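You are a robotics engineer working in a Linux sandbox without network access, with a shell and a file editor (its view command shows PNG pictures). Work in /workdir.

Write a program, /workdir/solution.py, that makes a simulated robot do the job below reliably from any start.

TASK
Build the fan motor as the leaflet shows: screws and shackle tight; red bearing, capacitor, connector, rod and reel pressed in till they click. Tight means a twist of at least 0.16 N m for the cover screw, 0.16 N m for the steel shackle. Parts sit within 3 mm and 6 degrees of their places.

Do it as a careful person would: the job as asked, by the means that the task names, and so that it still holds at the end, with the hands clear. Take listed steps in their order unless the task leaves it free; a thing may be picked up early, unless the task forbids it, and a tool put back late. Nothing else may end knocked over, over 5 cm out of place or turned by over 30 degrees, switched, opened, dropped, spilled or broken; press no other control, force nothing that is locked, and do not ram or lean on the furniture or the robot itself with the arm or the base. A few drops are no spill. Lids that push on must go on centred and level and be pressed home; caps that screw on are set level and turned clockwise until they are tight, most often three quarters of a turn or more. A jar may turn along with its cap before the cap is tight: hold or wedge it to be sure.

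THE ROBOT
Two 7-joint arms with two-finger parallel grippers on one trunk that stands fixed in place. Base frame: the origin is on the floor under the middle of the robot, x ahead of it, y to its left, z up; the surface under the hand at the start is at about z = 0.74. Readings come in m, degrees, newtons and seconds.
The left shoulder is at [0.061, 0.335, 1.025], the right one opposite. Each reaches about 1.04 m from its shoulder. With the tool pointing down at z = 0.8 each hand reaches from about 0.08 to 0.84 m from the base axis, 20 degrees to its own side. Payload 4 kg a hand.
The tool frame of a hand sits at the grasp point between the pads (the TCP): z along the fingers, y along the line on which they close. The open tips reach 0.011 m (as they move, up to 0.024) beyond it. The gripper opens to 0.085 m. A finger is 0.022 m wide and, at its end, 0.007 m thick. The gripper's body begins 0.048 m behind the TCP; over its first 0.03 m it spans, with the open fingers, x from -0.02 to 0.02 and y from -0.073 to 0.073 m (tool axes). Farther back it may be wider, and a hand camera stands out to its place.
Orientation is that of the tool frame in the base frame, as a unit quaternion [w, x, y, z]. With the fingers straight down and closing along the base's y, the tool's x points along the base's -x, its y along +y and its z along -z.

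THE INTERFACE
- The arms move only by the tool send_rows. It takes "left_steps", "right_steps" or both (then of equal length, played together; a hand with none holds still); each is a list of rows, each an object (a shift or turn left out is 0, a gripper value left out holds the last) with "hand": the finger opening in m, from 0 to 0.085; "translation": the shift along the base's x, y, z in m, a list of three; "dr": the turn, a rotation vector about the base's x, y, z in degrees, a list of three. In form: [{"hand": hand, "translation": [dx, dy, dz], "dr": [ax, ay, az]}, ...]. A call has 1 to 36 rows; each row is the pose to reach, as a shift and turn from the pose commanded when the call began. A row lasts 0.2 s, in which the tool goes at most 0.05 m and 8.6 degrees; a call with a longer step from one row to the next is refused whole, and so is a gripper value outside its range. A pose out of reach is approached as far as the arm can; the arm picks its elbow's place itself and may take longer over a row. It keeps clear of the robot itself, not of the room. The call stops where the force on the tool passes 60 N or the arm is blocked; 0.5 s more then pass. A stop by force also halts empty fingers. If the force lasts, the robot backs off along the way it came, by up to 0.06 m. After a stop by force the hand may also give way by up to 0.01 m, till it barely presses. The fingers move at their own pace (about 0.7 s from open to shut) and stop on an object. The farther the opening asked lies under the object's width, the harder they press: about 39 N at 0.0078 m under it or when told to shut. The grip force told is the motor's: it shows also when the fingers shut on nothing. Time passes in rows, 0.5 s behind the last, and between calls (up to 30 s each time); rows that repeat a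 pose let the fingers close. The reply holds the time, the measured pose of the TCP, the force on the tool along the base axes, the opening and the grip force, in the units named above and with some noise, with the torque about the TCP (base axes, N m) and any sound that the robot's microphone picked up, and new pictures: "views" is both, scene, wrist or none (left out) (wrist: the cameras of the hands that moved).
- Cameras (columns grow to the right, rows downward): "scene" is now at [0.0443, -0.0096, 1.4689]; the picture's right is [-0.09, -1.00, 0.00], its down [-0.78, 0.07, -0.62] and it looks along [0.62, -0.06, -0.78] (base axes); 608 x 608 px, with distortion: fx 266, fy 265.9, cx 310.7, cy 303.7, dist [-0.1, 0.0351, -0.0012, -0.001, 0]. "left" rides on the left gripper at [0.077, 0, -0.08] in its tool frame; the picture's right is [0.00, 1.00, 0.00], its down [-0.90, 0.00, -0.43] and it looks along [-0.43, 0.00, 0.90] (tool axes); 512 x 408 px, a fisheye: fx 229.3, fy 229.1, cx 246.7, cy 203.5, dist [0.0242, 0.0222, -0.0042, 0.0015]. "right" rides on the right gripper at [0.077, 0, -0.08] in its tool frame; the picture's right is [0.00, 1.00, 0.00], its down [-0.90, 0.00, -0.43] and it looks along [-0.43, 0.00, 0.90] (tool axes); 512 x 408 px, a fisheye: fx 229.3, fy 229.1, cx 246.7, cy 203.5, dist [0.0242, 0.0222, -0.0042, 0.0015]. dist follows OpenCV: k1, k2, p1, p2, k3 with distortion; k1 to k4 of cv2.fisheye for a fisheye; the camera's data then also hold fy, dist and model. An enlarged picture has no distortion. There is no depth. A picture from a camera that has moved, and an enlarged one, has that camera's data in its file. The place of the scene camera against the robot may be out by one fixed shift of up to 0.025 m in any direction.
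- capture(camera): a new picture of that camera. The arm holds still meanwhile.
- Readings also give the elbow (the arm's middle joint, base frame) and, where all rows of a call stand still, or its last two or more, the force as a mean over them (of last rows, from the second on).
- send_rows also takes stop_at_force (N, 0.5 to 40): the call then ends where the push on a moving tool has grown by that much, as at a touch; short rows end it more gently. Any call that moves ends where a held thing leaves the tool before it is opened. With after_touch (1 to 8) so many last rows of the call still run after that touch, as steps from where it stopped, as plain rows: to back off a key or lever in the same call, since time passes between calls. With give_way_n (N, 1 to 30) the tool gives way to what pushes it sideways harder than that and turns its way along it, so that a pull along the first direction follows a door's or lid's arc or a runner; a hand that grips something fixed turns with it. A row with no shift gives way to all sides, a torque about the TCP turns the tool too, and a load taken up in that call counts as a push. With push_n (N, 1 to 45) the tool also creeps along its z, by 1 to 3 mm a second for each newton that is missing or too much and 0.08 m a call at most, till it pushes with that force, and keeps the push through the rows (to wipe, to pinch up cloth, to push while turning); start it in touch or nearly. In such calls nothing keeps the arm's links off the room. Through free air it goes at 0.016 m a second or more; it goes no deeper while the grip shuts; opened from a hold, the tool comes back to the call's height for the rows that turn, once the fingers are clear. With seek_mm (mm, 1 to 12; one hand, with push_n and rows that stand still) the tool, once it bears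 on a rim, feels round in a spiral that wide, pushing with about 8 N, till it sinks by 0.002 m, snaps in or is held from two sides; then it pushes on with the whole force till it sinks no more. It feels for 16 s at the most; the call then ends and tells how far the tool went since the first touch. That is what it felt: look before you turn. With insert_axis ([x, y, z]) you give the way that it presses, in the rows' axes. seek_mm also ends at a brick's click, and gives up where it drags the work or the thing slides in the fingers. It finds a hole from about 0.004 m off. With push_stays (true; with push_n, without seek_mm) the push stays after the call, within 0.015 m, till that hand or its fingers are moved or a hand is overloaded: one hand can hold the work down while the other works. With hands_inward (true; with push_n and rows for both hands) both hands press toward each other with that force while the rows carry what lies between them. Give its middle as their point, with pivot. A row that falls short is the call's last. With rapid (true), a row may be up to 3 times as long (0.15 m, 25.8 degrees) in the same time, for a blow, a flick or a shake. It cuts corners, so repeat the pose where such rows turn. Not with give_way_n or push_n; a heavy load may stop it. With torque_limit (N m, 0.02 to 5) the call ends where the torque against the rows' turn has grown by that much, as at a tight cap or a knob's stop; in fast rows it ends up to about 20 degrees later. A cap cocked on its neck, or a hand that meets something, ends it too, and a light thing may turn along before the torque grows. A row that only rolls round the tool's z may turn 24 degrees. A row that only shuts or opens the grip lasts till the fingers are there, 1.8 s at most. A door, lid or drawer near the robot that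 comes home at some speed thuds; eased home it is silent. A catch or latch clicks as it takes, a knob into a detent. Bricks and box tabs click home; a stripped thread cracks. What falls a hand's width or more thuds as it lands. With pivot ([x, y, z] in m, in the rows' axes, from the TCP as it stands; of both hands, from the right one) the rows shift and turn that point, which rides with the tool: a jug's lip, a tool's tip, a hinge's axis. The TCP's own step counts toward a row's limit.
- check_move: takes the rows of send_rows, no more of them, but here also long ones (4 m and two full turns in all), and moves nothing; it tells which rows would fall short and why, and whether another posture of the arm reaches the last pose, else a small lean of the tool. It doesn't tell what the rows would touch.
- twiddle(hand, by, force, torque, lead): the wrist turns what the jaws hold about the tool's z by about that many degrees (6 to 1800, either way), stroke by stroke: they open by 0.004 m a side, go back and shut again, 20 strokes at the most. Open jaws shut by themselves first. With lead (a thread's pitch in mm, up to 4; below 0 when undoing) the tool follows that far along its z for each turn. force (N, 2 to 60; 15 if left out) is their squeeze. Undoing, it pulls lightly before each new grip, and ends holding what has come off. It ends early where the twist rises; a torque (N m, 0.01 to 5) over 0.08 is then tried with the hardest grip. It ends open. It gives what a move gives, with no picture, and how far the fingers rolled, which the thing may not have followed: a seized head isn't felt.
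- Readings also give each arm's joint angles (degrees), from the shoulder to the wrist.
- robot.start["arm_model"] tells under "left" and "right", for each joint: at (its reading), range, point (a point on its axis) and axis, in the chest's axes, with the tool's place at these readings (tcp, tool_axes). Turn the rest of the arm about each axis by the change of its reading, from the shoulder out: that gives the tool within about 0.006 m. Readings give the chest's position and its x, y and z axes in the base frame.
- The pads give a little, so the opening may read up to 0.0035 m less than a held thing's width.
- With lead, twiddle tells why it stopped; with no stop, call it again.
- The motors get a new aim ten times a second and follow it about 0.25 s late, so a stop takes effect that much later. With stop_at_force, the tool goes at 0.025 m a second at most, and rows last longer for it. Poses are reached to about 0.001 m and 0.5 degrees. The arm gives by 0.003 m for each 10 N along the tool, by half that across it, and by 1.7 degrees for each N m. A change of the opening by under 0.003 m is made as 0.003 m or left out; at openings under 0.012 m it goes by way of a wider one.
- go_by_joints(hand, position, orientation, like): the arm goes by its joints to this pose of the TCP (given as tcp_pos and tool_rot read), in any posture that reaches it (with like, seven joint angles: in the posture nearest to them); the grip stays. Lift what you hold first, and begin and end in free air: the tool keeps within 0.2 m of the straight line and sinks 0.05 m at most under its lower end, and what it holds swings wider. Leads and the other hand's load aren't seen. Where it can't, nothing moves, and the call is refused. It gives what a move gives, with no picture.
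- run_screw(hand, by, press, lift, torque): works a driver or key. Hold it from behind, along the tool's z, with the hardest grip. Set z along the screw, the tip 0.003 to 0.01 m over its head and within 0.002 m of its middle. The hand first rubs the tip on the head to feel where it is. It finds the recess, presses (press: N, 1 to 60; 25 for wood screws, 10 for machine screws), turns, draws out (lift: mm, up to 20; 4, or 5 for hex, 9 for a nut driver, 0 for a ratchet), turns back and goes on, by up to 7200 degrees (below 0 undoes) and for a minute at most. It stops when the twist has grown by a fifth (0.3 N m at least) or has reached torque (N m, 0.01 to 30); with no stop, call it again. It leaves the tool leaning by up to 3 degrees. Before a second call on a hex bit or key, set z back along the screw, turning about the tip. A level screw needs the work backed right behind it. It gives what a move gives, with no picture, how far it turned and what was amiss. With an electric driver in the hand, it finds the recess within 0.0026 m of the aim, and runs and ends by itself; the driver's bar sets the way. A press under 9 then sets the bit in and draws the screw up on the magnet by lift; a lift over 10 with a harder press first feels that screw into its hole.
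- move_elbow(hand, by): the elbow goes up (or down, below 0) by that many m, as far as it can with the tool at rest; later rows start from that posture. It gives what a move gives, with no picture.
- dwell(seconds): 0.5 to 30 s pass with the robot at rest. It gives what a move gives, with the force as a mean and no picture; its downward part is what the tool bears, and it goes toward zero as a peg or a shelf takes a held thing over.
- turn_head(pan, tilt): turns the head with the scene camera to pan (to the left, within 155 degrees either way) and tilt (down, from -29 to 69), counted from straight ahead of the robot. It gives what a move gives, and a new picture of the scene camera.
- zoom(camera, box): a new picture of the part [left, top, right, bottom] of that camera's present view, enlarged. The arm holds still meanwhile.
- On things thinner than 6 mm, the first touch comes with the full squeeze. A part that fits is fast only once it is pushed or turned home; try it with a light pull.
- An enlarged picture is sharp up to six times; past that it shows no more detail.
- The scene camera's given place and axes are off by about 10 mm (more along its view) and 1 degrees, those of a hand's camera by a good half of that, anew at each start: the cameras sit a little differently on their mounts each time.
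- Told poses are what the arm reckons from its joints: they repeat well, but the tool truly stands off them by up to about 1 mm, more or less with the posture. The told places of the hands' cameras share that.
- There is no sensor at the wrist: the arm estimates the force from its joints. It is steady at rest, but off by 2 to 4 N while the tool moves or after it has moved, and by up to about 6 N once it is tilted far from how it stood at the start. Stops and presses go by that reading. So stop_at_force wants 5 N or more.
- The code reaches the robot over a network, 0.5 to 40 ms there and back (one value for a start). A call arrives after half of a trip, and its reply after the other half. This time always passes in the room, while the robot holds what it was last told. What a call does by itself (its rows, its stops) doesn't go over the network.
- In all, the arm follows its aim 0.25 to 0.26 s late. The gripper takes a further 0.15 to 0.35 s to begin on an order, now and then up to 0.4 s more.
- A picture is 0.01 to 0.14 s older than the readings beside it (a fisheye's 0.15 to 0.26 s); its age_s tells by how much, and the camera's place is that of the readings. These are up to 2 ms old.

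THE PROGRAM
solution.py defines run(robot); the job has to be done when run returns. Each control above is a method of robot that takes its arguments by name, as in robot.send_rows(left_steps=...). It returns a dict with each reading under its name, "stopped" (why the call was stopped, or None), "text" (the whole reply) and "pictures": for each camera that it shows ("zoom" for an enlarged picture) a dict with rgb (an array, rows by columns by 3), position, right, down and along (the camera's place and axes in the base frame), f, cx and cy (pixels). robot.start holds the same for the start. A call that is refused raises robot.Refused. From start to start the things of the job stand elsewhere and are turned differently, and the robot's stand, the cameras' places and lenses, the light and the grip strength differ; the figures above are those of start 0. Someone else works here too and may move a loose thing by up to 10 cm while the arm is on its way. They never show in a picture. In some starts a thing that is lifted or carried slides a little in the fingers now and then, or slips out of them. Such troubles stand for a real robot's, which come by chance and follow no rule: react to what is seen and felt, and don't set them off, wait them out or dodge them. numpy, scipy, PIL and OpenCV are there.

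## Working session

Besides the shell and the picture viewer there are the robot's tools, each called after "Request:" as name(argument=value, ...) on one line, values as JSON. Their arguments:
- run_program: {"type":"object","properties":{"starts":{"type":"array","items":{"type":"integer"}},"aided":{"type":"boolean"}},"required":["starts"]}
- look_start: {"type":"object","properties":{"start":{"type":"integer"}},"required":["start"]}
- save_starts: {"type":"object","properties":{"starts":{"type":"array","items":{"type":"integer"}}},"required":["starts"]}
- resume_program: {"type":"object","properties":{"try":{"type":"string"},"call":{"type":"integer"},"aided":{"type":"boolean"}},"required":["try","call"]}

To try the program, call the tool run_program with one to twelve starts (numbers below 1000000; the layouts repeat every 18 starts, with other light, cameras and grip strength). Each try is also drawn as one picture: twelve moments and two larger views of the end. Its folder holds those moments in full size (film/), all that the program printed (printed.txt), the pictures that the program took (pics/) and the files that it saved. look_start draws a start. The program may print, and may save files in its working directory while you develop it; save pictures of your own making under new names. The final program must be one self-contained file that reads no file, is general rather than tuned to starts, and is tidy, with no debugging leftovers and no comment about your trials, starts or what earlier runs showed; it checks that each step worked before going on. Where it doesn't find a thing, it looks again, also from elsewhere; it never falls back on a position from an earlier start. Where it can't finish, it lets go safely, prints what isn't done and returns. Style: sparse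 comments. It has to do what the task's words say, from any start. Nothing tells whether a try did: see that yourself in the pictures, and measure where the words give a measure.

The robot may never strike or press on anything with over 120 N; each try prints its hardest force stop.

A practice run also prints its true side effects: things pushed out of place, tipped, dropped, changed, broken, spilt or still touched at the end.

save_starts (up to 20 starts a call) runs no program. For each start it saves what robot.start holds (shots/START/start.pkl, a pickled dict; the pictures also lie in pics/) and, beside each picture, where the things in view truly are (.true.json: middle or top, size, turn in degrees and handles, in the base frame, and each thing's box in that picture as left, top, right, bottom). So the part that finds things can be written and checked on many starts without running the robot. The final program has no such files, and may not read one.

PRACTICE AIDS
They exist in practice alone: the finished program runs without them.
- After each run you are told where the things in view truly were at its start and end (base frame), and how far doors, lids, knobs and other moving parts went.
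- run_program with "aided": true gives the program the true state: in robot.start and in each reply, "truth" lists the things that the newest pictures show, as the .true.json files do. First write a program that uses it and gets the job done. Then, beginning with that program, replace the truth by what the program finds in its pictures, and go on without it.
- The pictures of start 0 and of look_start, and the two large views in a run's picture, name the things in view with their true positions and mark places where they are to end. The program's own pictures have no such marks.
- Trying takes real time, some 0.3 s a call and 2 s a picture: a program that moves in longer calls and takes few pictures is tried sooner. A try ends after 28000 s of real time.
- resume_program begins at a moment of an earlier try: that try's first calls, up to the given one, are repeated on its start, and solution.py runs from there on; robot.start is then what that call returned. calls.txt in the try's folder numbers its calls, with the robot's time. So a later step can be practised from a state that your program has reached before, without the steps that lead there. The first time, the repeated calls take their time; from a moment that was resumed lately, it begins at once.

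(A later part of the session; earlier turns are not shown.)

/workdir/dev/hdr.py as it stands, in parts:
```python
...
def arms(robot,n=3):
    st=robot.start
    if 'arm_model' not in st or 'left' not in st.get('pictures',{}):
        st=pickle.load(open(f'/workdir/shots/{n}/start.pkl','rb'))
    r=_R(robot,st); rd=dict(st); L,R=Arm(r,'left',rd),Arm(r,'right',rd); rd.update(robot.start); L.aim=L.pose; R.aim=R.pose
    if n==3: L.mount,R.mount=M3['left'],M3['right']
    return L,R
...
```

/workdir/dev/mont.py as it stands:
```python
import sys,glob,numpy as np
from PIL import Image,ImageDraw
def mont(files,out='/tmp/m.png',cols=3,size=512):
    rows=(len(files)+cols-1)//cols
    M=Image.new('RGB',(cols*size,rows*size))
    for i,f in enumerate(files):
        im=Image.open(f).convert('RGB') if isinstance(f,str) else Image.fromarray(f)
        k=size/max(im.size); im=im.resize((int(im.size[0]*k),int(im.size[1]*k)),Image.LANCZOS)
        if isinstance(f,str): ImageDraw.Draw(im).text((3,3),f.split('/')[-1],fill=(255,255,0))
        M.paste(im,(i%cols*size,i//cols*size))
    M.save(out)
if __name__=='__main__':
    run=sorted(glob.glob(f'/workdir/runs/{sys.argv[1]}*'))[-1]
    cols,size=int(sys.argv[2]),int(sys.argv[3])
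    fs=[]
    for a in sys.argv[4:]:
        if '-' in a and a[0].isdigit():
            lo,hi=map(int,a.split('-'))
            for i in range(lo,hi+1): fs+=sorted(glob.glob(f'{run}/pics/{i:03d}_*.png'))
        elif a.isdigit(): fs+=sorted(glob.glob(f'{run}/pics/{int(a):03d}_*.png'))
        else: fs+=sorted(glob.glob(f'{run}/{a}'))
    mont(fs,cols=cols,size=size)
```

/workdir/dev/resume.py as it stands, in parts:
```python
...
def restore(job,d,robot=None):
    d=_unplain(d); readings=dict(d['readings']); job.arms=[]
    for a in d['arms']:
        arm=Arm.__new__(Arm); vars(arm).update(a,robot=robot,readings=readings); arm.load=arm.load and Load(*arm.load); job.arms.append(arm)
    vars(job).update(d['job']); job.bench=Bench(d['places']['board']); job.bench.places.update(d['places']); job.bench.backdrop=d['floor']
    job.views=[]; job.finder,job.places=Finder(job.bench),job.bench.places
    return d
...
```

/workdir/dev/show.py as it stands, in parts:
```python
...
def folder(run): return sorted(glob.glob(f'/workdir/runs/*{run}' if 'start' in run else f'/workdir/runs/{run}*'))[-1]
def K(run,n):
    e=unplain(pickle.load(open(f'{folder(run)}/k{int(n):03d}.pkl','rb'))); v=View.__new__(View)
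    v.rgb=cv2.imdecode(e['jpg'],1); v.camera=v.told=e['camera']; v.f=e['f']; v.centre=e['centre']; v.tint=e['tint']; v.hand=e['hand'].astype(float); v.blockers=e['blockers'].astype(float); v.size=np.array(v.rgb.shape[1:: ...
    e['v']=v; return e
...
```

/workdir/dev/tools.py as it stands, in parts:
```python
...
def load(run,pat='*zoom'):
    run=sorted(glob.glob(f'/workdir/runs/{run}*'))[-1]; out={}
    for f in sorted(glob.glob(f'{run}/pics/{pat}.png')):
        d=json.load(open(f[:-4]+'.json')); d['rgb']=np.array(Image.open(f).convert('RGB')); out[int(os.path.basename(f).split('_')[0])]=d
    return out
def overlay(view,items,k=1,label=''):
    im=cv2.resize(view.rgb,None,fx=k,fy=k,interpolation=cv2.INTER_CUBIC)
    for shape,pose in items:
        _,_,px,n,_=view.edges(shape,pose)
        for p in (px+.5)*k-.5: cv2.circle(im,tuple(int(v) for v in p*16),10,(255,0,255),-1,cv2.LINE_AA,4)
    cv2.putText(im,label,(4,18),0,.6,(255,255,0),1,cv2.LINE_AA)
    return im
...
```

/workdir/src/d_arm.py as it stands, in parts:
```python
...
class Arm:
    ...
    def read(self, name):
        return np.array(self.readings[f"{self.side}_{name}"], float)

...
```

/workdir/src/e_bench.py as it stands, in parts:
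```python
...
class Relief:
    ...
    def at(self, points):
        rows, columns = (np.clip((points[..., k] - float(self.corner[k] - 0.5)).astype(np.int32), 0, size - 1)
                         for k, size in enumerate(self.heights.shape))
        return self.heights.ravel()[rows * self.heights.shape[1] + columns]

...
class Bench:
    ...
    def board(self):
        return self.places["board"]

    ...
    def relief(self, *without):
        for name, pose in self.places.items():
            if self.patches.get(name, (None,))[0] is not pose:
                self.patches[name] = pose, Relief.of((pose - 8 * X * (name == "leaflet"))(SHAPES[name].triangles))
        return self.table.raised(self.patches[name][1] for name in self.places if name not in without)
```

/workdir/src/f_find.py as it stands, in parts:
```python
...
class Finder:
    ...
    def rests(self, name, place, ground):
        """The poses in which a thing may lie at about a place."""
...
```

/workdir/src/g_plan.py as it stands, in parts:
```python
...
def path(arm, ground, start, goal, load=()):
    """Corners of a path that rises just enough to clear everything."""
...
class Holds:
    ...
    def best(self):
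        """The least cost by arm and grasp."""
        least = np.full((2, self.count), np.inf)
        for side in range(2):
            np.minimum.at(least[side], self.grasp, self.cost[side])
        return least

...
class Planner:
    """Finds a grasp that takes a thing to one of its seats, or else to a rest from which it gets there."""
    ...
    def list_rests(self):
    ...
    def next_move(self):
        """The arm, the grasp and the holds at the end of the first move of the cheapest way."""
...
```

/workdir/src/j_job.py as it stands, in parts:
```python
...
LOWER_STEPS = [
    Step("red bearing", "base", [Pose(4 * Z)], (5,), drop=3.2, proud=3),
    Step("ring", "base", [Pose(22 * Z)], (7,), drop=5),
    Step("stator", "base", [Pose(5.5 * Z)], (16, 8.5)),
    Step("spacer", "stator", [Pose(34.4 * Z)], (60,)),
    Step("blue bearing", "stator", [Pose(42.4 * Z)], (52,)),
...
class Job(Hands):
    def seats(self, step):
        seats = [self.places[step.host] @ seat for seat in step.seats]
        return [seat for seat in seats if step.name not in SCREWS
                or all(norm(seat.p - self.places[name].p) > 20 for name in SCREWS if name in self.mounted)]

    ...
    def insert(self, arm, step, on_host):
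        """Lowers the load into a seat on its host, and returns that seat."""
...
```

```bash
cd /workdir; grep -v "recheck\|found\| host" runs/031_start10/log.txt | cut -c1-190 | awk '/fitting the cover/{p=1} p||/TROUBLE|STOP/' | head -130
```

```text
174s c121 k25     STOP stopped in row 3 (left hand): the held thing left the tool; the commanded pose is now the measured one
174s c121 k25 TROUBLE fitting the red bearing the left arm stopped: stopped in row 3 (left hand): the held thing left the tool; the commanded pose is now the measured one
408s c292 k63 == fitting the cover
419s c298 k63 study cover True [ 571.4 -215.6  770. ] t0 err [-0.6 -0.6  1. ] T t0 y-90.0 z752
419s c300 k65 plan cover right True 48.20 [-0.  0. -1.] [-0. -0. -1.] [483.8  59.3 781. ]
436s c309 k66   grip cover 48.00 48.20 [ 578.5 -216.2  799.5] [-0.  0. -1.] [ 582.2 -221.6  770. ] t0 err [10.2 -5.6  1. ] T t0 y-90.0 z752
436s c310 k66   held [ 0.5 -0.  31.8] [ 0.5  0.  31.7] 0.11 0.90
441s c313 k67   motor [ 0.3 -0.3  0. ] 0.18 0.65
441s c314 k68   gauge 1.62 [0.1 0.5 2. ] [ 0.1  0.5 -0.6] 0.50 48.00
441s c314 k69   in hand [420.8  15.  885.5] t0 err [10.8 -6.   0.5] T t0 y-86.0 z867
451s c318 k69   settled [ 0.7  0.7 12.9] [-0.1  0.1 -0.1] [488.3  53.5 811.5] t0 err [11.3 -6.5  0.5] T t0 y-87.0 z794
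452s c319 k69   lowered 7 [0.2 0.5 3.5] 4 5.50 [ 0.6 -1.4 -3.1]
459s c322 k69   settled [-0.2  0.1  4.6] [ 0.3 -0.   0.1] [487.5  53.1 803.2] t0 err [10.5 -5.9  0.2] T t0 y-87.0 z785
460s c323 k69   lowered 7 [0.1 0.4 0.2] -2 1.60 [-0.1 -2.   2.7]
463s c326 k69 verify cover [-0.7  0.7  0.8] 0.05 -0.79 0.53 0.65 [486.9  53.4 799.4] t0 err [10.9 -6.6  1.4] T t0 y-87.0 z781
463s c326 k70 == fitting the screw 1
468s c332 k70 study screw 1 True [ 443.9 -150.4  760.5] t0 err [-0.1 -0.4  0.5] T t0 y-90.0 z752
468s c334 k72 plan screw 1 right True 9.00 [ 0.1  0.  -1. ] [ 0.1  0.  -1. ] [399.1  59.1 778.1]
485s c342 k73   touch -0.67 1.18 [ 1.1 -1.6  0.1]
489s c346 k74   grip screw 1 8.70 9.00 [ 440.  -151.5  785.2] [ 0.1  0.  -1. ] [ 443.7 -150.6  760.5] t0 err [-0.3 -0.6  0.5] T t1 y-91.0 z752
489s c347 k74   held [ 1.8  0.6 23. ] [ 1.9  0.5 22.9] 0.71 0.41
493s c350 k75   motor [-0.7  0.4  0.4] 3.48 1.06
493s c352 k77   gauge 0.21 [-0.1  0.1 -0.2] [0.5 1.3 0. ] 0.49 8.70
493s c352 k78   in hand [398.4  59.4 817.5] t0 err [-0.6 -0.6 -0.5] T t2 y-91.0 z809
501s c356 k78   settled [ 0.  -0.1  9.7] [-0.  -0.   0.1] [398.8  54.2 796.2] t0 err [-1.2 -0.8  0.2] T t2 y-87.0 z788
502s c357 k78   lowered 7 [0.  0.  4.2] 3.93 5.53 [ 0.3 -0.3  0.1]
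505s c360 k78 verify screw 1 [-0.6  1.   0. ] 0.00 0.13 0.42 0.48 [398.2  55.3 786.5] t0 err [-1.8 -0.7 -2.5] T t0 y-87.0 z781
505s c360 k79 == fitting the screw 2
510s c365 k79 study screw 2 True [ 443.7 -185.3  760.5] t0 err [-0.3 -0.3  0.5] T t0 y-90.0 z752
510s c367 k81 plan screw 2 right True 9.00 [-0. -0. -1.] [-0. -0. -1.] [530.5 -11.5 778.5]
527s c376 k82   grip screw 2 8.70 9.00 [ 440.3 -187.5  787.3] [-0.  0. -1.] [ 443.6 -185.9  760.5] t0 err [-0.4  0.1  0.5] T t0 y-90.0 z752
527s c377 k82   held [ 4.1  0.3 24.9] [ 4.1  0.3 24.7] 0.59 0.47
532s c381 k83   motor [-0.2  0.8  0.3] 0.05 1.11
532s c383 k85   gauge 0.44 [-0.3 -0.  -0.3] [ 0.  -0.  -0.1] 0.53 8.70
532s c383 k86   in hand [530.4 -11.9 818.1] t0 err [-0.6 -0.9  1.1] T t0 y-24.0 z809
538s c386 k86   settled [-0.1  0.1 10.1] [ 0.1 -0.1  0.3] [530.4 -10.6 796.9] t0 err [-0.6 -0.6  0.9] T t1 y-23.0 z788
539s c387 k86   lowered 7 [-0.3  0.4  3. ] 2.71 4.31 [ 0.2 -1.5  0.9]
542s c390 k86 verify screw 2 [-0.4 -0.8  0. ] 0.00 1.60 0.31 0.52 [530.1 -11.5 786.8] t0 err [ 0.1 -2.5 -2.2] T t0 y-23.0 z781
542s c390 k87 == fitting the screw 3
546s c395 k87 study screw 3 True [386.6 -65.4 756.2] t80 err [-1.4 -0.4  1.2] T t78 y175.0 z748
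546s c397 k89 plan screw 3 right False 9.00 [ 0. -0. -1.] [-0. -0. -1.] [ 525.8 -169.7  754.7]
562s c405 k90   touch -0.46 0.22 [-0.7 -2.1  0.5]
568s c410 k91   grip screw 3 8.70 9.00 [390.5 -69.9 776.4] [ 0. -0. -1.] [387.2 -65.5 756.2] t80 err [-0.8 -0.5  0.2] T t78 y174.0 z748
568s c411 k91   held [ 3.2  0.1 19.9] [ 3.2  0.1 19.7] 78.41 0.47
575s c415 k92   gauge 0.50 [ 0.7  0.1 -0.2] [-0.1  1.1  0.2] 0.48 8.70
575s c415 k93   in hand [ 517.6 -169.8  781.3] t81 err [-0.4  0.2  0.3] T t79 y55.0 z774
578s c418 k93   put [-0.3  0.4  0.1]
581s c420 k93 == fitting the screw 3
586s c426 k93 study screw 3 True [ 517.8 -170.8  756.2] t80 err [-0.2 -0.8  1.2] T t78 y53.0 z748
591s c429 k95 plan screw 3 left True 9.00 [ 0.8  0.  -0.6] [-0.2 -0.4 -0.9] [521.6 136.2 778.7]
610s c439 k96   touch -0.50 0.70 [0.  7.6 4.3]
617s c444 k97   grip screw 3 8.70 9.00 [ 500.8 -169.4  776.3] [ 0.8 -0.  -0.6] [ 517.5 -170.1  756.2] t80 err [-0.5 -0.1  0.2] T t78 y53.0 z748
617s c445 k97   held [-5.5  0.4 24.1] [-5.5  0.4 24.1] 79.16 0.32
628s c453 k98   motor [-0.5 -1.  -0.4] 0.02 0.45
628s c455 k100   gauge 1.01 [-1.2 -0.4  0.1] [ 0.4 -2.2 -0.2] 0.56 8.70
628s c455 k101   in hand [520.6 135.8 818.1] t2 err [-0.4 -1.2  0.1] T t2 y79.0 z809
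634s c458 k101   settled [ 0.1  0.1 10.1] [-0.2 -0.2 -0.2] [521.1 135.1 796.5] t0 err [ 0.1 -0.9  0.5] T t1 y79.0 z788
635s c459 k101   lowered 7 [ 0.8 -0.1  3.1] 1.27 2.87 [0.4 1.1 3.1]
636s c460 k101   lowered 11 [ 0.8 -0.2  3.1] 1.27 2.87 [0.5 0.8 2.9]
652s c461 k101   seek t: 652.5 None
652s c461 k101   lowered None [4.  0.6 2.8] 1.27 2.87 [-5.1  0.5  6.3]
655s c464 k101 verify screw 3 [0.1 2.2 0. ] 0.00 -0.35 0.80 0.10 [521.1 137.3 786.4] t0 err [-3.9  1.3 -2.6] T t0 y78.0 z781
655s c464 k102 TROUBLE fitting the screw 3 the screw 3 does not sit in its place
657s c465 k102 == fitting the screw 3
663s c472 k102 study screw 3 True [524.3 135.7 786.4] t0 err [-0.7 -0.3 -2.6] T t0 y78.0 z781
663s c474 k104 plan screw 3 left True 9.00 [-0. -0. -1.] [ 0. -0. -1.] [521.  135.  778.3]
678s c482 k105   grip screw 3 8.70 9.00 [527. 141. 813.] [-0. -0. -1.] [523.5 133.8 786.4] t0 err [-1.5 -2.2 -2.6] T t0 y78.0 z781
678s c483 k105   held [-8.3 -0.1 24.7] [-8.3 -0.2 24.8] 1.64 0.33
682s c486 k106   motor [ 0.6  0.6 -0. ] -0.69 0.35
682s c488 k108   gauge 0.86 [-1.1  0.   0.1] [ 0. -3. -0.] 0.49 8.70
682s c488 k109   in hand [520.7 134.3 817.6] t3 err [-3.3 -2.7 -3.4] T t2 y49.0 z813
690s c492 k109   settled [ 0.   0.8 10.4] [-0.1  0.4 -0.5] [522.4 135.7 796.8] t0 err [-3.6 -2.3 -3.2] T t1 y48.0 z792
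691s c493 k109   lowered 7 [0.2 0.6 3.5] 2.56 4.16 [-0.1  1.3  1.9]
693s c496 k109 verify screw 3 [-1.5 -0.7  0. ] 0.00 0.36 0.58 0.10 [521.2 134.3 786.4] t0 err [-4.8 -3.7 -1.6] T t44 y39.0 z778
693s c496 k110 TROUBLE fitting the screw 3 the screw 3 does not sit in its place
694s c497 k110 == fitting the screw 3
698s c502 k110 study screw 3 True [525.7 136.8 785.4] t47 err [-0.3 -1.2 -2.6] T t44 y39.0 z778
698s c504 k112 plan screw 3 left True 9.00 [-0.  -0.1 -1. ] [-0.1 -0.6 -0.8] [522.6 135.  778.3]
716s c513 k113   touch -3.26 0.69 [-0.6  0.9 -1.4]
722s c518 k114   grip screw 3 9.30 9.00 [530.3 148.5 808.8] [-0.  -0.1 -1. ] [525.9 139.2 785.4] t47 err [-0.1  2.2 -2.6] T t41 y43.0 z778
722s c519 k114   held [ 6.3  1.  23.1] [ 6.3  1.  23.1] 47.27 0.21
732s c525 k115   motor [ 0.2 -2.1 -0.5] -0.54 0.52
732s c527 k117   gauge 0.45 [-0.2  0.1 -0.1] [ 0.7 -6.7 -0.4] 0.26 9.30
732s c527 k118   in hand [523.1 134.7 817.8] t6 err [ 1.1 -3.3 -0.2] T t13 y-115.0 z809
740s c531 k118   settled [-0.7  0.2  9.6] [-0.1 -0.   0.1] [523.1 132.2 795.5] t0 err [ 1.1 -3.8 -0.5] T t11 y-116.0 z787
741s c532 k118   lowered 7 [-0.   0.1  6.6] 1.78 3.38 [0.8 1.1 0. ]
742s c533 k118   lowered 11 [ 0.6 -0.2  6.3] 1.78 3.38 [-0.4  1.7  8. ]
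759s c534 k118   seek t: 758.9 None
759s c534 k118   lowered None [-1.9  2.7  1.3] 1.78 3.38 [-0.9  0.9  4.7]
762s c537 k118 verify screw 3 [-0.7  2.  -0. ] 0.00 1.60 0.75 0.10 [523.1 134.  785.8] t0 err [ 7.1 -5.   4.8] T t0 y-109.0 z773
762s c537 k119 TROUBLE fitting the screw 3 the screw 3 does not sit in its place
763s c538 k119 == fitting the screw 3
771s c546 k119 study screw 3 True [516.4 137.9 792.8] t180 err [ 0.4 -1.1 11.8] T t0 y-109.0 z773
771s c546 k121 TROUBLE fitting the screw 3 no grasp takes the screw 3 to its place
775s c547 k121 == fitting the screw 3
778s c552 k121 study screw 3 True [516.6 137.8 793. ] t179 err [ 0.6 -1.2 12. ] T t0 y-109.0 z773
778s c552 k123 TROUBLE fitting the screw 3 no grasp takes the screw 3 to its place
781s c553 k123 == fitting the screw 3
785s c558 k123 study screw 3 True [516.4 137.9 793. ] t179 err [ 0.4 -1.1 12. ] T t0 y-109.0 z773
785s c558 k125 TROUBLE fitting the screw 3 no grasp takes the screw 3 to its place
788s c559 k125 == fitting the screw 3
792s c564 k125 study screw 3 True [516.4 137.9 793. ] t179 err [ 0.4 -1.1 12. ] T t0 y-109.0 z773
792s c564 k127 TROUBLE fitting the screw 3 no grasp takes the screw 3 to its place
795s c565 k127 == fitting the screw 3
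799s c570 k127 study screw 3 True [516.4 138.  793. ] t179 err [ 0.4 -1.  12. ] T t0 y-109.0 z773
799s c570 k129 TROUBLE fitting the screw 3 no grasp takes the screw 3 to its place
```

```bash
cd /workdir; grep -A14 "== fitting the cover" runs/031_start10/log.txt | cut -c1-200; grep -A14 "== fitting the cover" runs/031_start2/log.txt | cut -c1-200; OMP_NUM_THREADS=1 python3 dev/show.py 3 520 031_start10 66-70 76
```

```text
408s c292 k63 == fitting the cover
419s c298 k63 study cover True [ 571.4 -215.6  770. ] t0 err [-0.6 -0.6  1. ] T t0 y-90.0 z752
419s c300 k65 plan cover right True 48.20 [-0.  0. -1.] [-0. -0. -1.] [483.8  59.3 781. ]
424s c302 k65   recheck cover 0.84 [ 0.1  0.2 -0. ]
436s c309 k66   grip cover 48.00 48.20 [ 578.5 -216.2  799.5] [-0.  0. -1.] [ 582.2 -221.6  770. ] t0 err [10.2 -5.6  1. ] T t0 y-90.0 z752
436s c310 k66   held [ 0.5 -0.  31.8] [ 0.5  0.  31.7] 0.11 0.90
441s c313 k67   motor [ 0.3 -0.3  0. ] 0.18 0.65
441s c314 k68   gauge 1.62 [0.1 0.5 2. ] [ 0.1  0.5 -0.6] 0.50 48.00
441s c314 k69   in hand [420.8  15.  885.5] t0 err [10.8 -6.   0.5] T t0 y-86.0 z867
451s c318 k69   settled [ 0.7  0.7 12.9] [-0.1  0.1 -0.1] [488.3  53.5 811.5] t0 err [11.3 -6.5  0.5] T t0 y-87.0 z794
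452s c319 k69   lowered 7 [0.2 0.5 3.5] 4 5.50 [ 0.6 -1.4 -3.1]
459s c322 k69   settled [-0.2  0.1  4.6] [ 0.3 -0.   0.1] [487.5  53.1 803.2] t0 err [10.5 -5.9  0.2] T t0 y-87.0 z785
460s c323 k69   lowered 7 [0.1 0.4 0.2] -2 1.60 [-0.1 -2.   2.7]
463s c326 k69 verify cover [-0.7  0.7  0.8] 0.05 -0.79 0.53 0.65 [486.9  53.4 799.4] t0 err [10.9 -6.6  1.4] T t0 y-87.0 z781
463s c326 k70 == fitting the screw 1
391s c297 k67 == fitting the cover
398s c304 k67 study cover True [ 521.1 -215.1  770.5] t0 err [-0.9 -0.1  1.5] T t0 y-90.0 z752
398s c306 k69 plan cover right True 48.20 [-0.  0. -1.] [-0. -0. -1.] [432.9  59.5 781.4]
402s c308 k69   recheck cover 0.95 [-0.4  0.3 -0. ]
415s c315 k70   grip cover 48.10 48.20 [ 527.7 -215.3  800.3] [-0.  0. -1.] [ 531.3 -221.1  770.5] t0 err [10.3 -6.1  1.5] T t0 y-90.0 z752
415s c316 k70   held [ 0.7 -0.6 32.2] [ 0.7 -0.6 32.4] 0.16 0.94
420s c319 k71   motor [ 0.9 -0.8 -0.1] -0.00 0.78
420s c320 k72   gauge 0.66 [-0.9  0.3  1.1] [ 0.3 -0.1  0.1] 0.54 47.50
420s c320 k73   in hand [368.7  15.6 886.5] t0 err [ 9.7 -5.4  0.5] T t1 y-85.0 z867
429s c324 k73   settled [-0.  -0.4 13.2] [-0.1  0.1 -0. ] [437.2  52.  812. ] t0 err [10.2 -6.   1. ] T t0 y-85.0 z794
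430s c325 k73   lowered 7 [-0.3  0.2  3.9] 4 5.50 [ 1.1  0.2 -2.6]
437s c328 k73   settled [0.2 0.  4.1] [0.2 0.1 0.1] [437.5  52.6 802.9] t0 err [10.5 -5.4  0.9] T t0 y-85.0 z784
438s c329 k73   lowered 7 [0.5 0.3 0.5] -2 1.60 [ 0.5 -1.7  2. ]
441s c332 k73 verify cover [0.  0.8 0.2] 0.15 0.29 0.31 0.69 [437.4  53.3 799. ] t0 err [ 9.4 -5.7  1. ] T t0 y-85.0 z781
441s c332 k74 == fitting the screw 1
```

View /tmp/m.png

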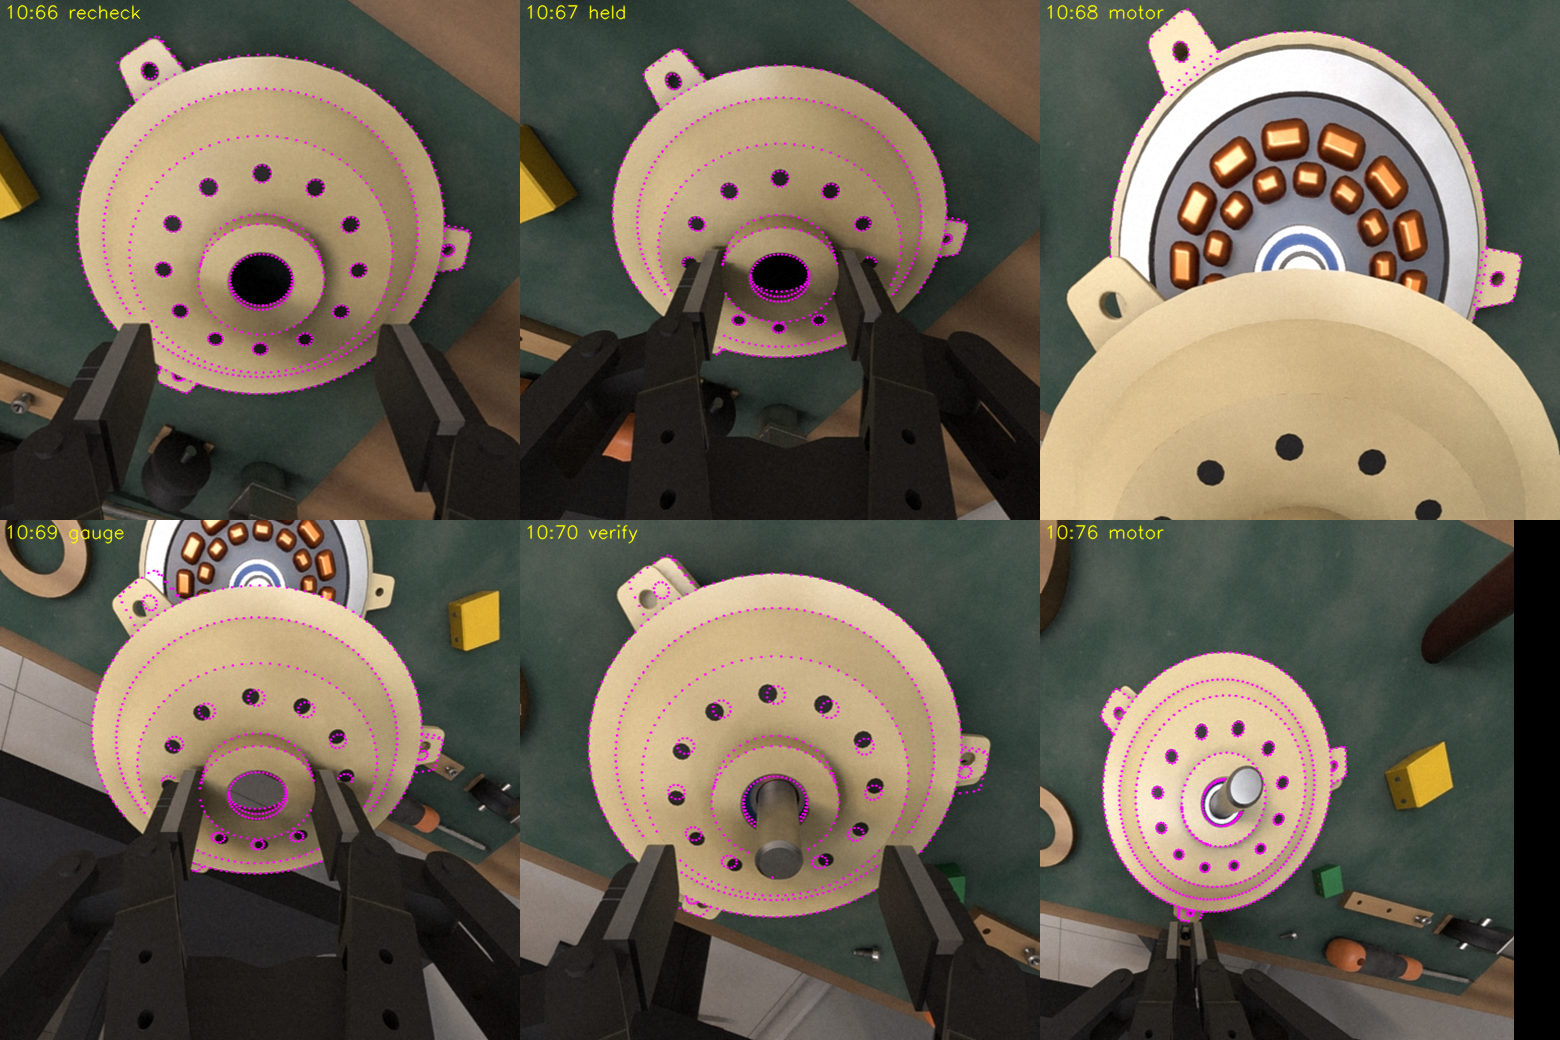

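```bash
cd /workdir; ls runs/031_start3 | grep -v "^k\|^s0"; cat runs/031_start3/printed.txt | tail -30 | cut -c1-250; for r in runs/029* runs/031*; do awk -v r=$(basename $r) '/  grip /{g=$0; sub(/.*err/,"",g)} /gauge/{s=$5; l=$0; sub(/.*gauge/,"",l)} /in hand/{ if (s>0.6) {h=$0; sub(/.*\] t/,"t",h); print r, $2, "|", n, "|", g, "|", l, "|", h}} /== fitting/{n=$7" "$8}' $r/log.txt; done | cut -c1-230
```

```text
calls.txt
film
film.png
log.txt
pics
printed.txt
solution.py
trace.txt
fitting the red bearing: the left arm stopped: stopped in row 4 (left hand): the held thing left the tool; the commanded pose is now the measured one
fitting the ring: the fingers met something on the way to the ring
fitting the screw 3: the fingers are in the way of the screw 3
fitting the screw 3: the screw 3 does not sit in its place
fitting the screw 3: the screw 3 does not sit in its place
fitting the screw 3: no grasp takes the screw 3 to its place
fitting the screw 3: the fingers did not close on the screw 3
fitting the screw 3: no grasp takes the screw 3 to its place
fitting the screw 3: no grasp takes the screw 3 to its place
fitting the screw 3: no grasp takes the screw 3 to its place
Giving up: fitting the screw 3 did not succeed. Not fitted: screw 3, bracket, connector, capacitor, rod, canopy, shackle, reel. Not tight: screw 1, screw 2, screw 3.
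029_start10 c137 |  |  [0.1 0.3 1.6] T t0 y-178.0 z752 |  3.73 [ 0.6 -1.3  1.9] [-0.7 -4.9 -0. ] 0.55 13.30 | t5 err [-0.2  0.2  5.7] T t5 y167.0 z784
029_start2 c133 |  |  [-2.1 -0.6 -0.2] T t0 y-93.0 z752 |  6.45 [-0.4  3.1  8.4] [ 0.2 -0.3 -0. ] 0.67 13.20 | t0 err [-4.8 -2.2 -6.7] T t3 y-94.0 z793
029_start2 c357 |  |  [-2.8  1.1  0.7] T t0 y-149.0 z778 |  2.38 [ 3.   0.7 -1.9] [-2.2 22.2 -0. ] 0.60 9.20 | t22 err [0.1 0.1 2.9] T t16 y-151.0 z809
029_start2 c369 |  |  [-2.8  1.1  0.7] T t0 y-149.0 z778 |  0.86 [-0.8 -0.3  0.1] [ 0.6 -4.5  0.1] 0.68 9.20 | t5 err [0.6 0.7 2.1] T t11 y-156.0 z806
029_start3 c132 |  |  [0.1 0.4 1. ] T t0 y-90.0 z752 |  8.77 [-2.1 -0.6  9.4] [-1.6 -0.9  0. ] 0.67 14.70 | t2 err [-1.4  1.9 -1.3] T t5 y-104.0 z783
029_start3 c161 |  |  [-0.1  0.6  0.4] T t0 y-90.0 z754 |  0.62 [ 0.4 -0.2  0.2] [-0.1  0.2  0. ] 0.54 14.70 | t0 err [0.1 0.2 0.2] T t0 y-92.0 z805
029_start3 c309 |  |  [-1.  -0.2  0.9] T t80 y50.0 z750 |  0.68 [ 0.1  0.7 -0.3] [-0.1  2.2  0.4] 0.41 8.80 | t82 err [-0.7  0.2  1.4] T t80 y-72.0 z775
029_start3 c410 |  |  [-0.4  0.3 -0.9] T t78 y98.0 z749 |  0.80 [0.7 0.5 0. ] [-0.6 -2.7  0.3] 0.54 8.80 | t3 err [-0.1  0.6 -0. ] T t2 y15.0 z810
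029_start3 c445 |  |  [-1.3 -2.  -1.3] T t78 y-174.0 z737 |  3.12 [-5.7  0.3  3.9] [ -0.5 -15.2   1. ] 0.35 8.80 | t65 err [ 3.4 -5.  -8.4] T t70 y-107.0 z777
029_start3 c479 |  |  [-0.6 -0.7 -0.5] T t78 y-106.0 z748 |  1.14 [-1.1  0.5 -0.2] [ 1.  -0.4 -0.4] 0.34 8.80 | t1 err [-0.2  0.7  0.7] T t2 y105.0 z810
029_start7 c136 |  |  [-0.1 -0.3  0.5] T t0 y-5.0 z752 |  9.12 [-0.7 -0.1 10.1] [ 0.4  0.7 -0. ] 0.61 13.70 | t1 err [-0.  -0.2 -4. ] T t5 y-5.0 z785
031_start10 c144 | red bearing |  [-0.5 -0.2  0.6] T t0 y-43.0 z752 |  0.77 [-0.1  0.7 -0.2] [0.1 0.2 0.1] 1.39 31.90 | t0 err [-0.5 -0.4  0.9] T t0 y-43.0 z779
031_start10 c183 | ring  |  [ 0.3 -0.7 -0.3] T t0 y-179.0 z752 |  0.79 [ 0.4 -0.2  0.1] [ 0.7  0.4 -0.1] 0.63 14.30 | t1 err [ 0.2 -0.8  0.7] T t1 y-179.0 z797
031_start10 c252 | spacer  |  [0.2 0.4 0.5] T t0 y-90.0 z752 |  0.78 [-0.1  0.7 -0.1] [-0.3 -0.6 -0. ] 0.91 22.90 | t1 err [-0.1 -0.5  0.4] T t1 y-46.0 z870
031_start10 c314 | cover  |  [10.2 -5.6  1. ] T t0 y-90.0 z752 |  1.62 [0.1 0.5 2. ] [ 0.1  0.5 -0.6] 0.50 48.00 | t0 err [10.8 -6.   0.5] T t0 y-86.0 z867
031_start10 c455 | screw 3 |  [-0.5 -0.1  0.2] T t78 y53.0 z748 |  1.01 [-1.2 -0.4  0.1] [ 0.4 -2.2 -0.2] 0.56 8.70 | t2 err [-0.4 -1.2  0.1] T t2 y79.0 z809
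031_start10 c488 | screw 3 |  [-1.5 -2.2 -2.6] T t0 y78.0 z781 |  0.86 [-1.1  0.   0.1] [ 0. -3. -0.] 0.49 8.70 | t3 err [-3.3 -2.7 -3.4] T t2 y49.0 z813
031_start2 c320 | cover  |  [10.3 -6.1  1.5] T t0 y-90.0 z752 |  0.66 [-0.9  0.3  1.1] [ 0.3 -0.1  0.1] 0.54 47.50 | t0 err [ 9.7 -5.4  0.5] T t1 y-85.0 z867
031_start3 c204 | ring  |  [-0.5  0.1 -0.1] T t0 y-91.0 z752 |  6.94 [-0.6  3.6  9.4] [ 0.4 -0.4 -0. ] 0.58 13.60 | t1 err [-2.4 -2.8 -6.6] T t3 y-91.0 z791
031_start3 c525 | screw 3 |  [-0.7  0.2 -0.2] T t79 y-126.0 z749 |  2.22 [-5.1  2.1  5.5] [ 1.6  2.6 -0.8] 0.51 8.80 | t3 err [-4.4  6.2 -3.9] T t3 y97.0 z810
031_start3 c558 | screw 3 |  [-0.9  0.1  0.1] T t0 y101.0 z752 |  0.64 [ 0.7  0.3 -0.2] [-0.7 -0.4 -0. ] 0.51 8.80 | t1 err [-0.4  0.2  0.6] T t1 y52.0 z809
031_start3 c596 | screw 3 |  [-0.8 -0.1 -0.7] T t41 y54.0 z778 |  0.69 [-1.4  0.7  1.8] [-0.4  2.8  0. ] 0.50 9.20 | t3 err [-2.9  2.5 -1.8] T t4 y16.0 z808
031_start7 c164 | ring  |  [ 0.7  1.5 -0.5] T t0 y-5.0 z752 |  5.05 [-0.3 -1.8  6.2] [-0.4  0.3  0.1] 0.74 14.30 | t0 err [ 0.1  1.6 -4.6] T t2 y-34.0 z793
031_start7 c194 | stator  |  [ 2.2  0.5 -0.8] T t0 y167.0 z754 |  1.24 [-1.4  0.   1. ] [-0.3 -1.6 -0.1] 0.53 14.30 | t2 err [ 1.8  0.  -1. ] T t0 y164.0 z805
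```

```bash
cd /workdir; cat dev/tools.py | head -60; cat > /tmp/v1.py <<'E'
import sys; sys.path.insert(0,'/workdir/dev')
from show import *
ims=[]
for run,n in (('031_start3',83),('031_start3',98),('031_start3',113),('031_start3',121),('031_start10',77),('031_start3',125)):
    e=K(run,n); ims.append(overlay(e['v'],[],520/max(e['v'].size),f"{run}:{n} {e['tag']}"))
mont(ims,cols=3,size=520)
E
OMP_NUM_THREADS=1 python3 /tmp/v1.py
```

```text
import glob,json,sys,os,pickle,time
from PIL import Image,ImageDraw
for _f in sorted(glob.glob('/workdir/src/*.py')): exec(compile(open(_f).read(),_f,'exec'))
sys.path.insert(0,'/workdir/dev')
from mont import mont
np.set_printoptions(precision=2,suppress=True,linewidth=200)
def load(run,pat='*zoom'):
    run=sorted(glob.glob(f'/workdir/runs/{run}*'))[-1]; out={}
    for f in sorted(glob.glob(f'{run}/pics/{pat}.png')):
        d=json.load(open(f[:-4]+'.json')); d['rgb']=np.array(Image.open(f).convert('RGB')); out[int(os.path.basename(f).split('_')[0])]=d
    return out
def overlay(view,items,k=1,label=''):
    im=cv2.resize(view.rgb,None,fx=k,fy=k,interpolation=cv2.INTER_CUBIC)
    for shape,pose in items:
        _,_,px,n,_=view.edges(shape,pose)
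        for p in (px+.5)*k-.5: cv2.circle(im,tuple(int(v) for v in p*16),10,(255,0,255),-1,cv2.LINE_AA,4)
    cv2.putText(im,label,(4,18),0,.6,(255,255,0),1,cv2.LINE_AA)
    return im
def plane_img(view,o,u,v,half,size=600,grid=10):
    g=(np.arange(size)-size/2)*2*half/size
    P=np.array(o)+g[None,:,None]*u-g[:,None,None]*v
    im=cv2.remap(view.rgb,view.project(P).astype(np.float32),None,cv2.INTER_CUBIC)
    ov=im.copy()
    for t in np.arange(-(half//grid)*grid,half+.01,grid):
        q=int(round(size/2+t*size/2/half))
        cv2.line(ov,(q,0),(q,size),(0,255,255)); cv2.line(ov,(0,q),(size,q),(0,255,255))
    im=cv2.addWeighted(im,.7,ov,.3,0)
    for t in np.arange(-(half//grid)*grid,half+.01,grid):
        q=int(round(size/2+t*size/2/half))
        cv2.putText(im,f'{t:g}',(q-8,12),0,.35,(255,255,0)); cv2.putText(im,f'{-t:g}',(0,q+3),0,.35,(255,255,0))
    return im
PL=dict(lower=[427,-90,766],top=[522,-365,770],strip=[394,-300,760],reel=[394,-390,770],shackle=[394,-445,777],cap=[487,-233,760],con=[299,-178,754],spacer=[414,-231,756],blue=[584,-90,757],red=[584,-25,757],rod=[584,-215,820],bracket=[384,60,763],stator=[554,90,800],ring=[404,210,759],canopy=[567,315,789],driver=[337,-365,767])
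M3={k:Pose(*v) for k,v in pickle.load(open('/workdir/dev/m3.pkl','rb')).items()}
def tune(views,prof,extra,pose,sides=48,spacing=3,smooth=(),wins=(2.5,2,1.5,1,.7,.5,.4,.4),fixed=(),anchor=None,show=True):
    prof=np.array(prof,float)
    for w in wins:
        S=Shape(spacing,lathe(prof,sides,smooth),*extra); ne=len(S.solids[0].edges)
        rz=np.c_[np.hypot(*S.points[:,:2].T),S.points[:,2]]
        ring=np.argmin(np.linalg.norm(rz[:,None]-prof,axis=2),1)
        n=len(prof); J=[];O=[];W=[]
        for v in views:
            sh,o,wt,pull,pts=match_edges(v,S,pose,w)
            j=np.zeros((len(sh),2*n+2)); j[:,-2:]=pull[:,:2]
            for i,s in enumerate(sh):
                if S.source[s]>=ne: continue
                rad=pose.R@unit(flat(S.points[s]))
                if abs(S.tangents[s]@np.cross(Z,unit(flat(S.points[s]))))>.7:
                    j[i,2*ring[s]]=pull[i]@rad; j[i,2*ring[s]+1]=pull[i]@pose.R[:,2]
                else:
                    e=S.solids[0].edges[S.source[s]]
                    ab=[np.argmin(np.linalg.norm(prof-[np.hypot(*q[:2]),q[2]],axis=1)) for q in e[:2]]
                    t=norm(S.points[s]-e[0])/norm(e[1]-e[0])
                    j[i,2*ab[0]]=(1-t)*pull[i]@rad; j[i,2*ab[1]]=t*pull[i]@rad
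            J.append(j);O.append(o);W.append(wt)
        J,O,W=map(np.concatenate,(J,O,W)); x=np.zeros(2*n+2); reg=np.full(2*n+2,1.0)
        for i in range(n):
            if prof[i,0]==0 or i in fixed: reg[2*i:2*i+2]=1e6
        for k in (1,.5,.3):
            ww=W/(1+((O-J@x)/(k*w))**2)**2
            x=np.linalg.solve(J.T*ww@J+np.diag(reg),J.T*ww@O)
```

View /tmp/m.png

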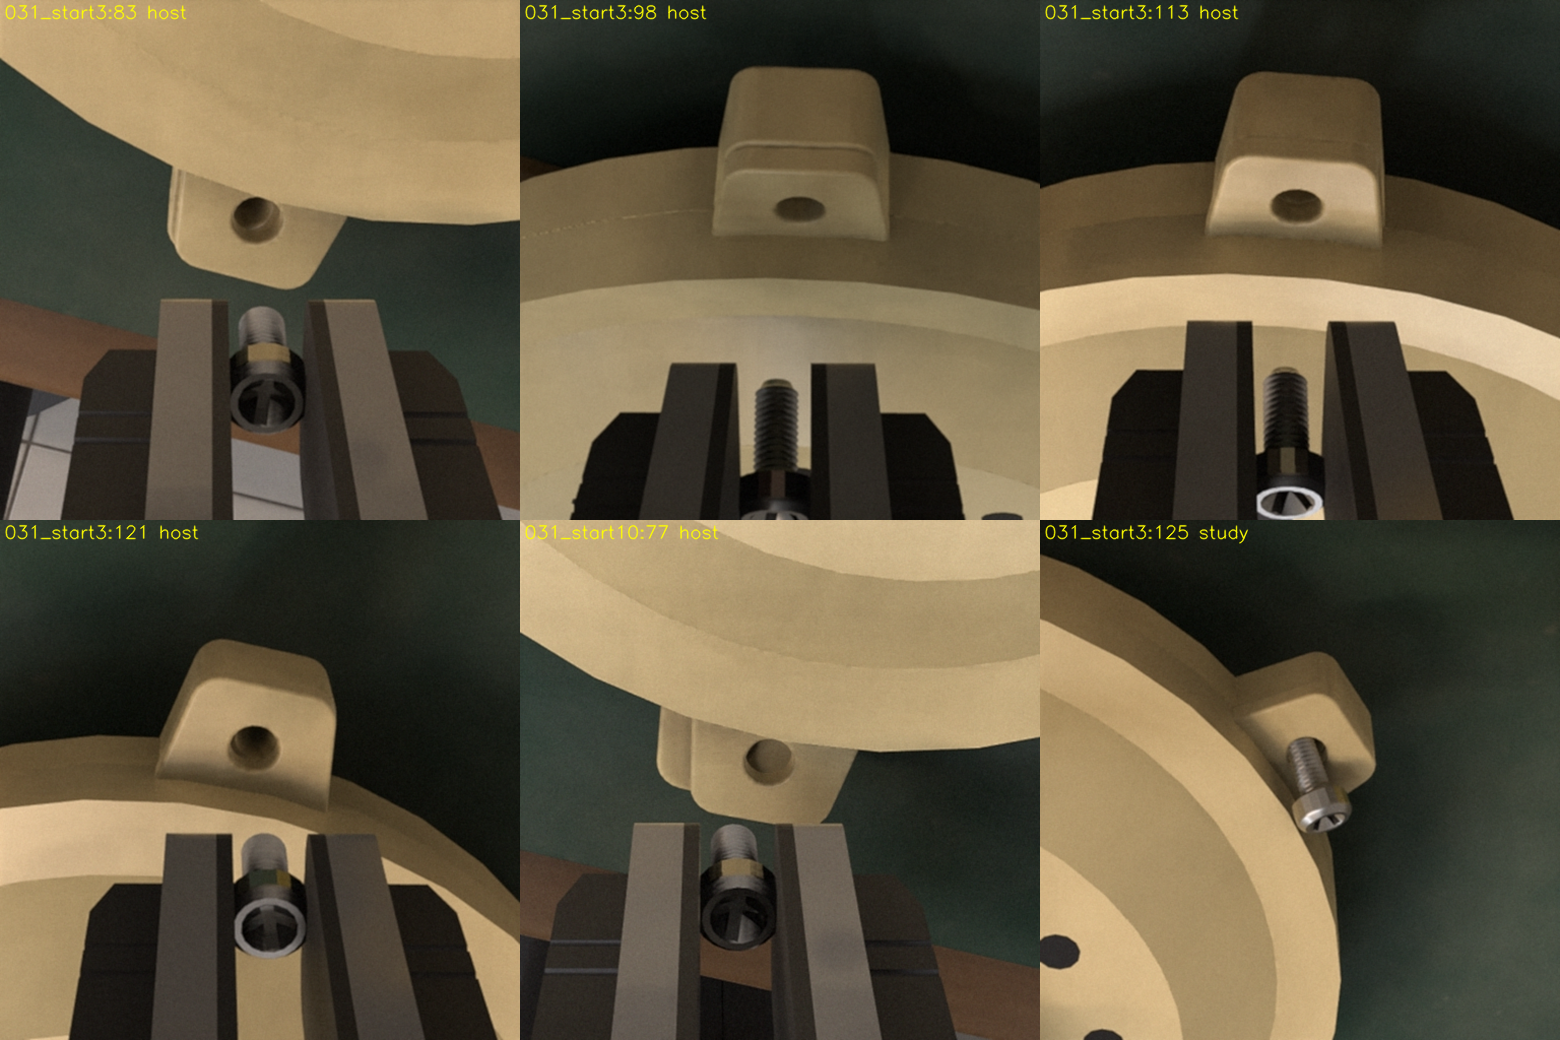

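```bash
cd /workdir; cat >> dev/show.py <<'E'
def job_at(run,call):
    ns=globals(); exec(open('/workdir/dev/resume.py').read(),ns)
    job=Job.__new__(Job); restore(job,pickle.load(open(f'{folder(run)}/s{int(call):04d}.pkl','rb'))); return job
def log(*a): print(*a)
E
cat > /tmp/p2.py <<'E'
import sys; sys.path.insert(0,'/workdir/dev')
from show import *
for run,call,name in (('031_start2',339,'screw 1'),('031_start7',437,'screw 3')):
    job=job_at(run,call); step=[s for s in LOWER_STEPS if s.name==name][0]
    print(job.bench.board.p,job.places[name].p,job.places[name].R[:,2],job.bench.relief(name).at(job.places[name].p))
    t=time.time(); P=Planner(job.arms,job.bench,name,job.seats(step),step.drop,job.arms[1])
    print('start',np.isfinite(P.start.best()).sum(1),'seats',np.isfinite(P.seats.best()).sum(1),time.time()-t)
    P.list_rests(); print([int(np.isfinite(r.best()).any(0).sum()) for r in P.rests])
    print([int((np.isfinite(r.best())&np.isfinite(P.seats.best())).sum()) for r in P.rests])
    print([int((np.isfinite(r.best())&np.isfinite(P.start.best())).sum()) for r in P.rests])
    print([r.given[0].p for r in P.rests[::12]])
    try: print(P.next_move())
    except Trouble as e: print(e)
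    print([r.thorough for r in P.rests],time.time()-t)
E
OMP_NUM_THREADS=1 python3 /tmp/p2.py
```

```text
[468.54  60.02 753.11] [ 420.94 -166.56  755.38] [-0.32 -0.93  0.18] 753.11237
start [0 0] seats [1120 1111] 1.710601568222046
[298, 404, 452, 439, 454, 430, 334, 405, 452, 440, 455, 432, 389, 442, 447, 422, 432, 381, 398, 434, 446, 404, 440, 392, 294, 416, 443, 461, 457, 216, 303, 421, 444, 458, 457, 216, 3, 17, 247, 188, 229, 203, 16, 9, 193, 181, 215, 183]
[0, 0, 0, 0, 0, 0, 0, 3, 7, 1, 9, 0, 0, 2, 5, 5, 0, 0, 0, 0, 0, 0, 4, 0, 0, 0, 0, 1, 1, 0, 9, 7, 0, 6, 7, 0, 0, 0, 9, 0, 0, 0, 0, 0, 0, 0, 0, 0]
[0, 0, 0, 0, 0, 0, 0, 0, 0, 0, 0, 0, 0, 0, 0, 0, 0, 0, 0, 0, 0, 0, 0, 0, 0, 0, 0, 0, 0, 0, 0, 0, 0, 0, 0, 0, 0, 0, 0, 0, 0, 0, 0, 0, 0, 0, 0, 0]
[array([453.22, -87.29, 755.38]), array([544.22, 126.71, 755.38]), array([445.22, 284.71, 755.38]), array([550.22,   3.71, 755.38])]
no grasp takes the screw 1 to its place
[False, False, False, False, False, False, False, False, False, False, False, False, False, False, False, False, False, False, False, False, False, False, False, False, False, False, False, False, False, False, False, False, False, False, False, False, False, False, False, False, False, False, False, False, False, False, False, False] 2.503126382827759
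[470.93  10.87 752.31] [ 294.79 -351.66  742.58] [ 0.27 -0.95  0.18] 740.3082
start [0 0] seats [570 998] 0.5363376140594482
[310, 401, 446, 439, 454, 434, 353, 397, 441, 440, 455, 436, 411, 435, 444, 416, 429, 373, 411, 428, 442, 372, 447, 398, 3, 14, 238, 177, 235, 222, 22, 2, 194, 172, 221, 196, 401, 409, 443, 458, 456, 447, 408, 425, 447, 455, 457, 443]
[0, 0, 0, 0, 0, 0, 0, 0, 0, 1, 9, 0, 0, 0, 2, 2, 0, 0, 0, 0, 0, 0, 9, 0, 0, 0, 2, 0, 0, 0, 0, 0, 0, 0, 0, 0, 0, 0, 0, 0, 0, 4, 7, 4, 0, 5, 6, 0]
[0, 0, 0, 0, 0, 0, 0, 0, 0, 0, 0, 0, 0, 0, 0, 0, 0, 0, 0, 0, 0, 0, 0, 0, 0, 0, 0, 0, 0, 0, 0, 0, 0, 0, 0, 0, 0, 0, 0, 0, 0, 0, 0, 0, 0, 0, 0, 0]
[array([ 453.22, -134.29,  754.58]), array([546.22,  76.71, 754.58]), array([550.22, -47.29, 754.58]), array([447.22, 236.71, 754.58])]
no grasp takes the screw 3 to its place
[False, False, False, False, False, False, False, False, False, False, False, False, False, False, False, False, False, False, False, False, False, False, False, False, False, False, False, False, False, False, False, False, False, False, False, False, False, False, False, False, False, False, False, False, False, False, False, False] 1.213789701461792
```

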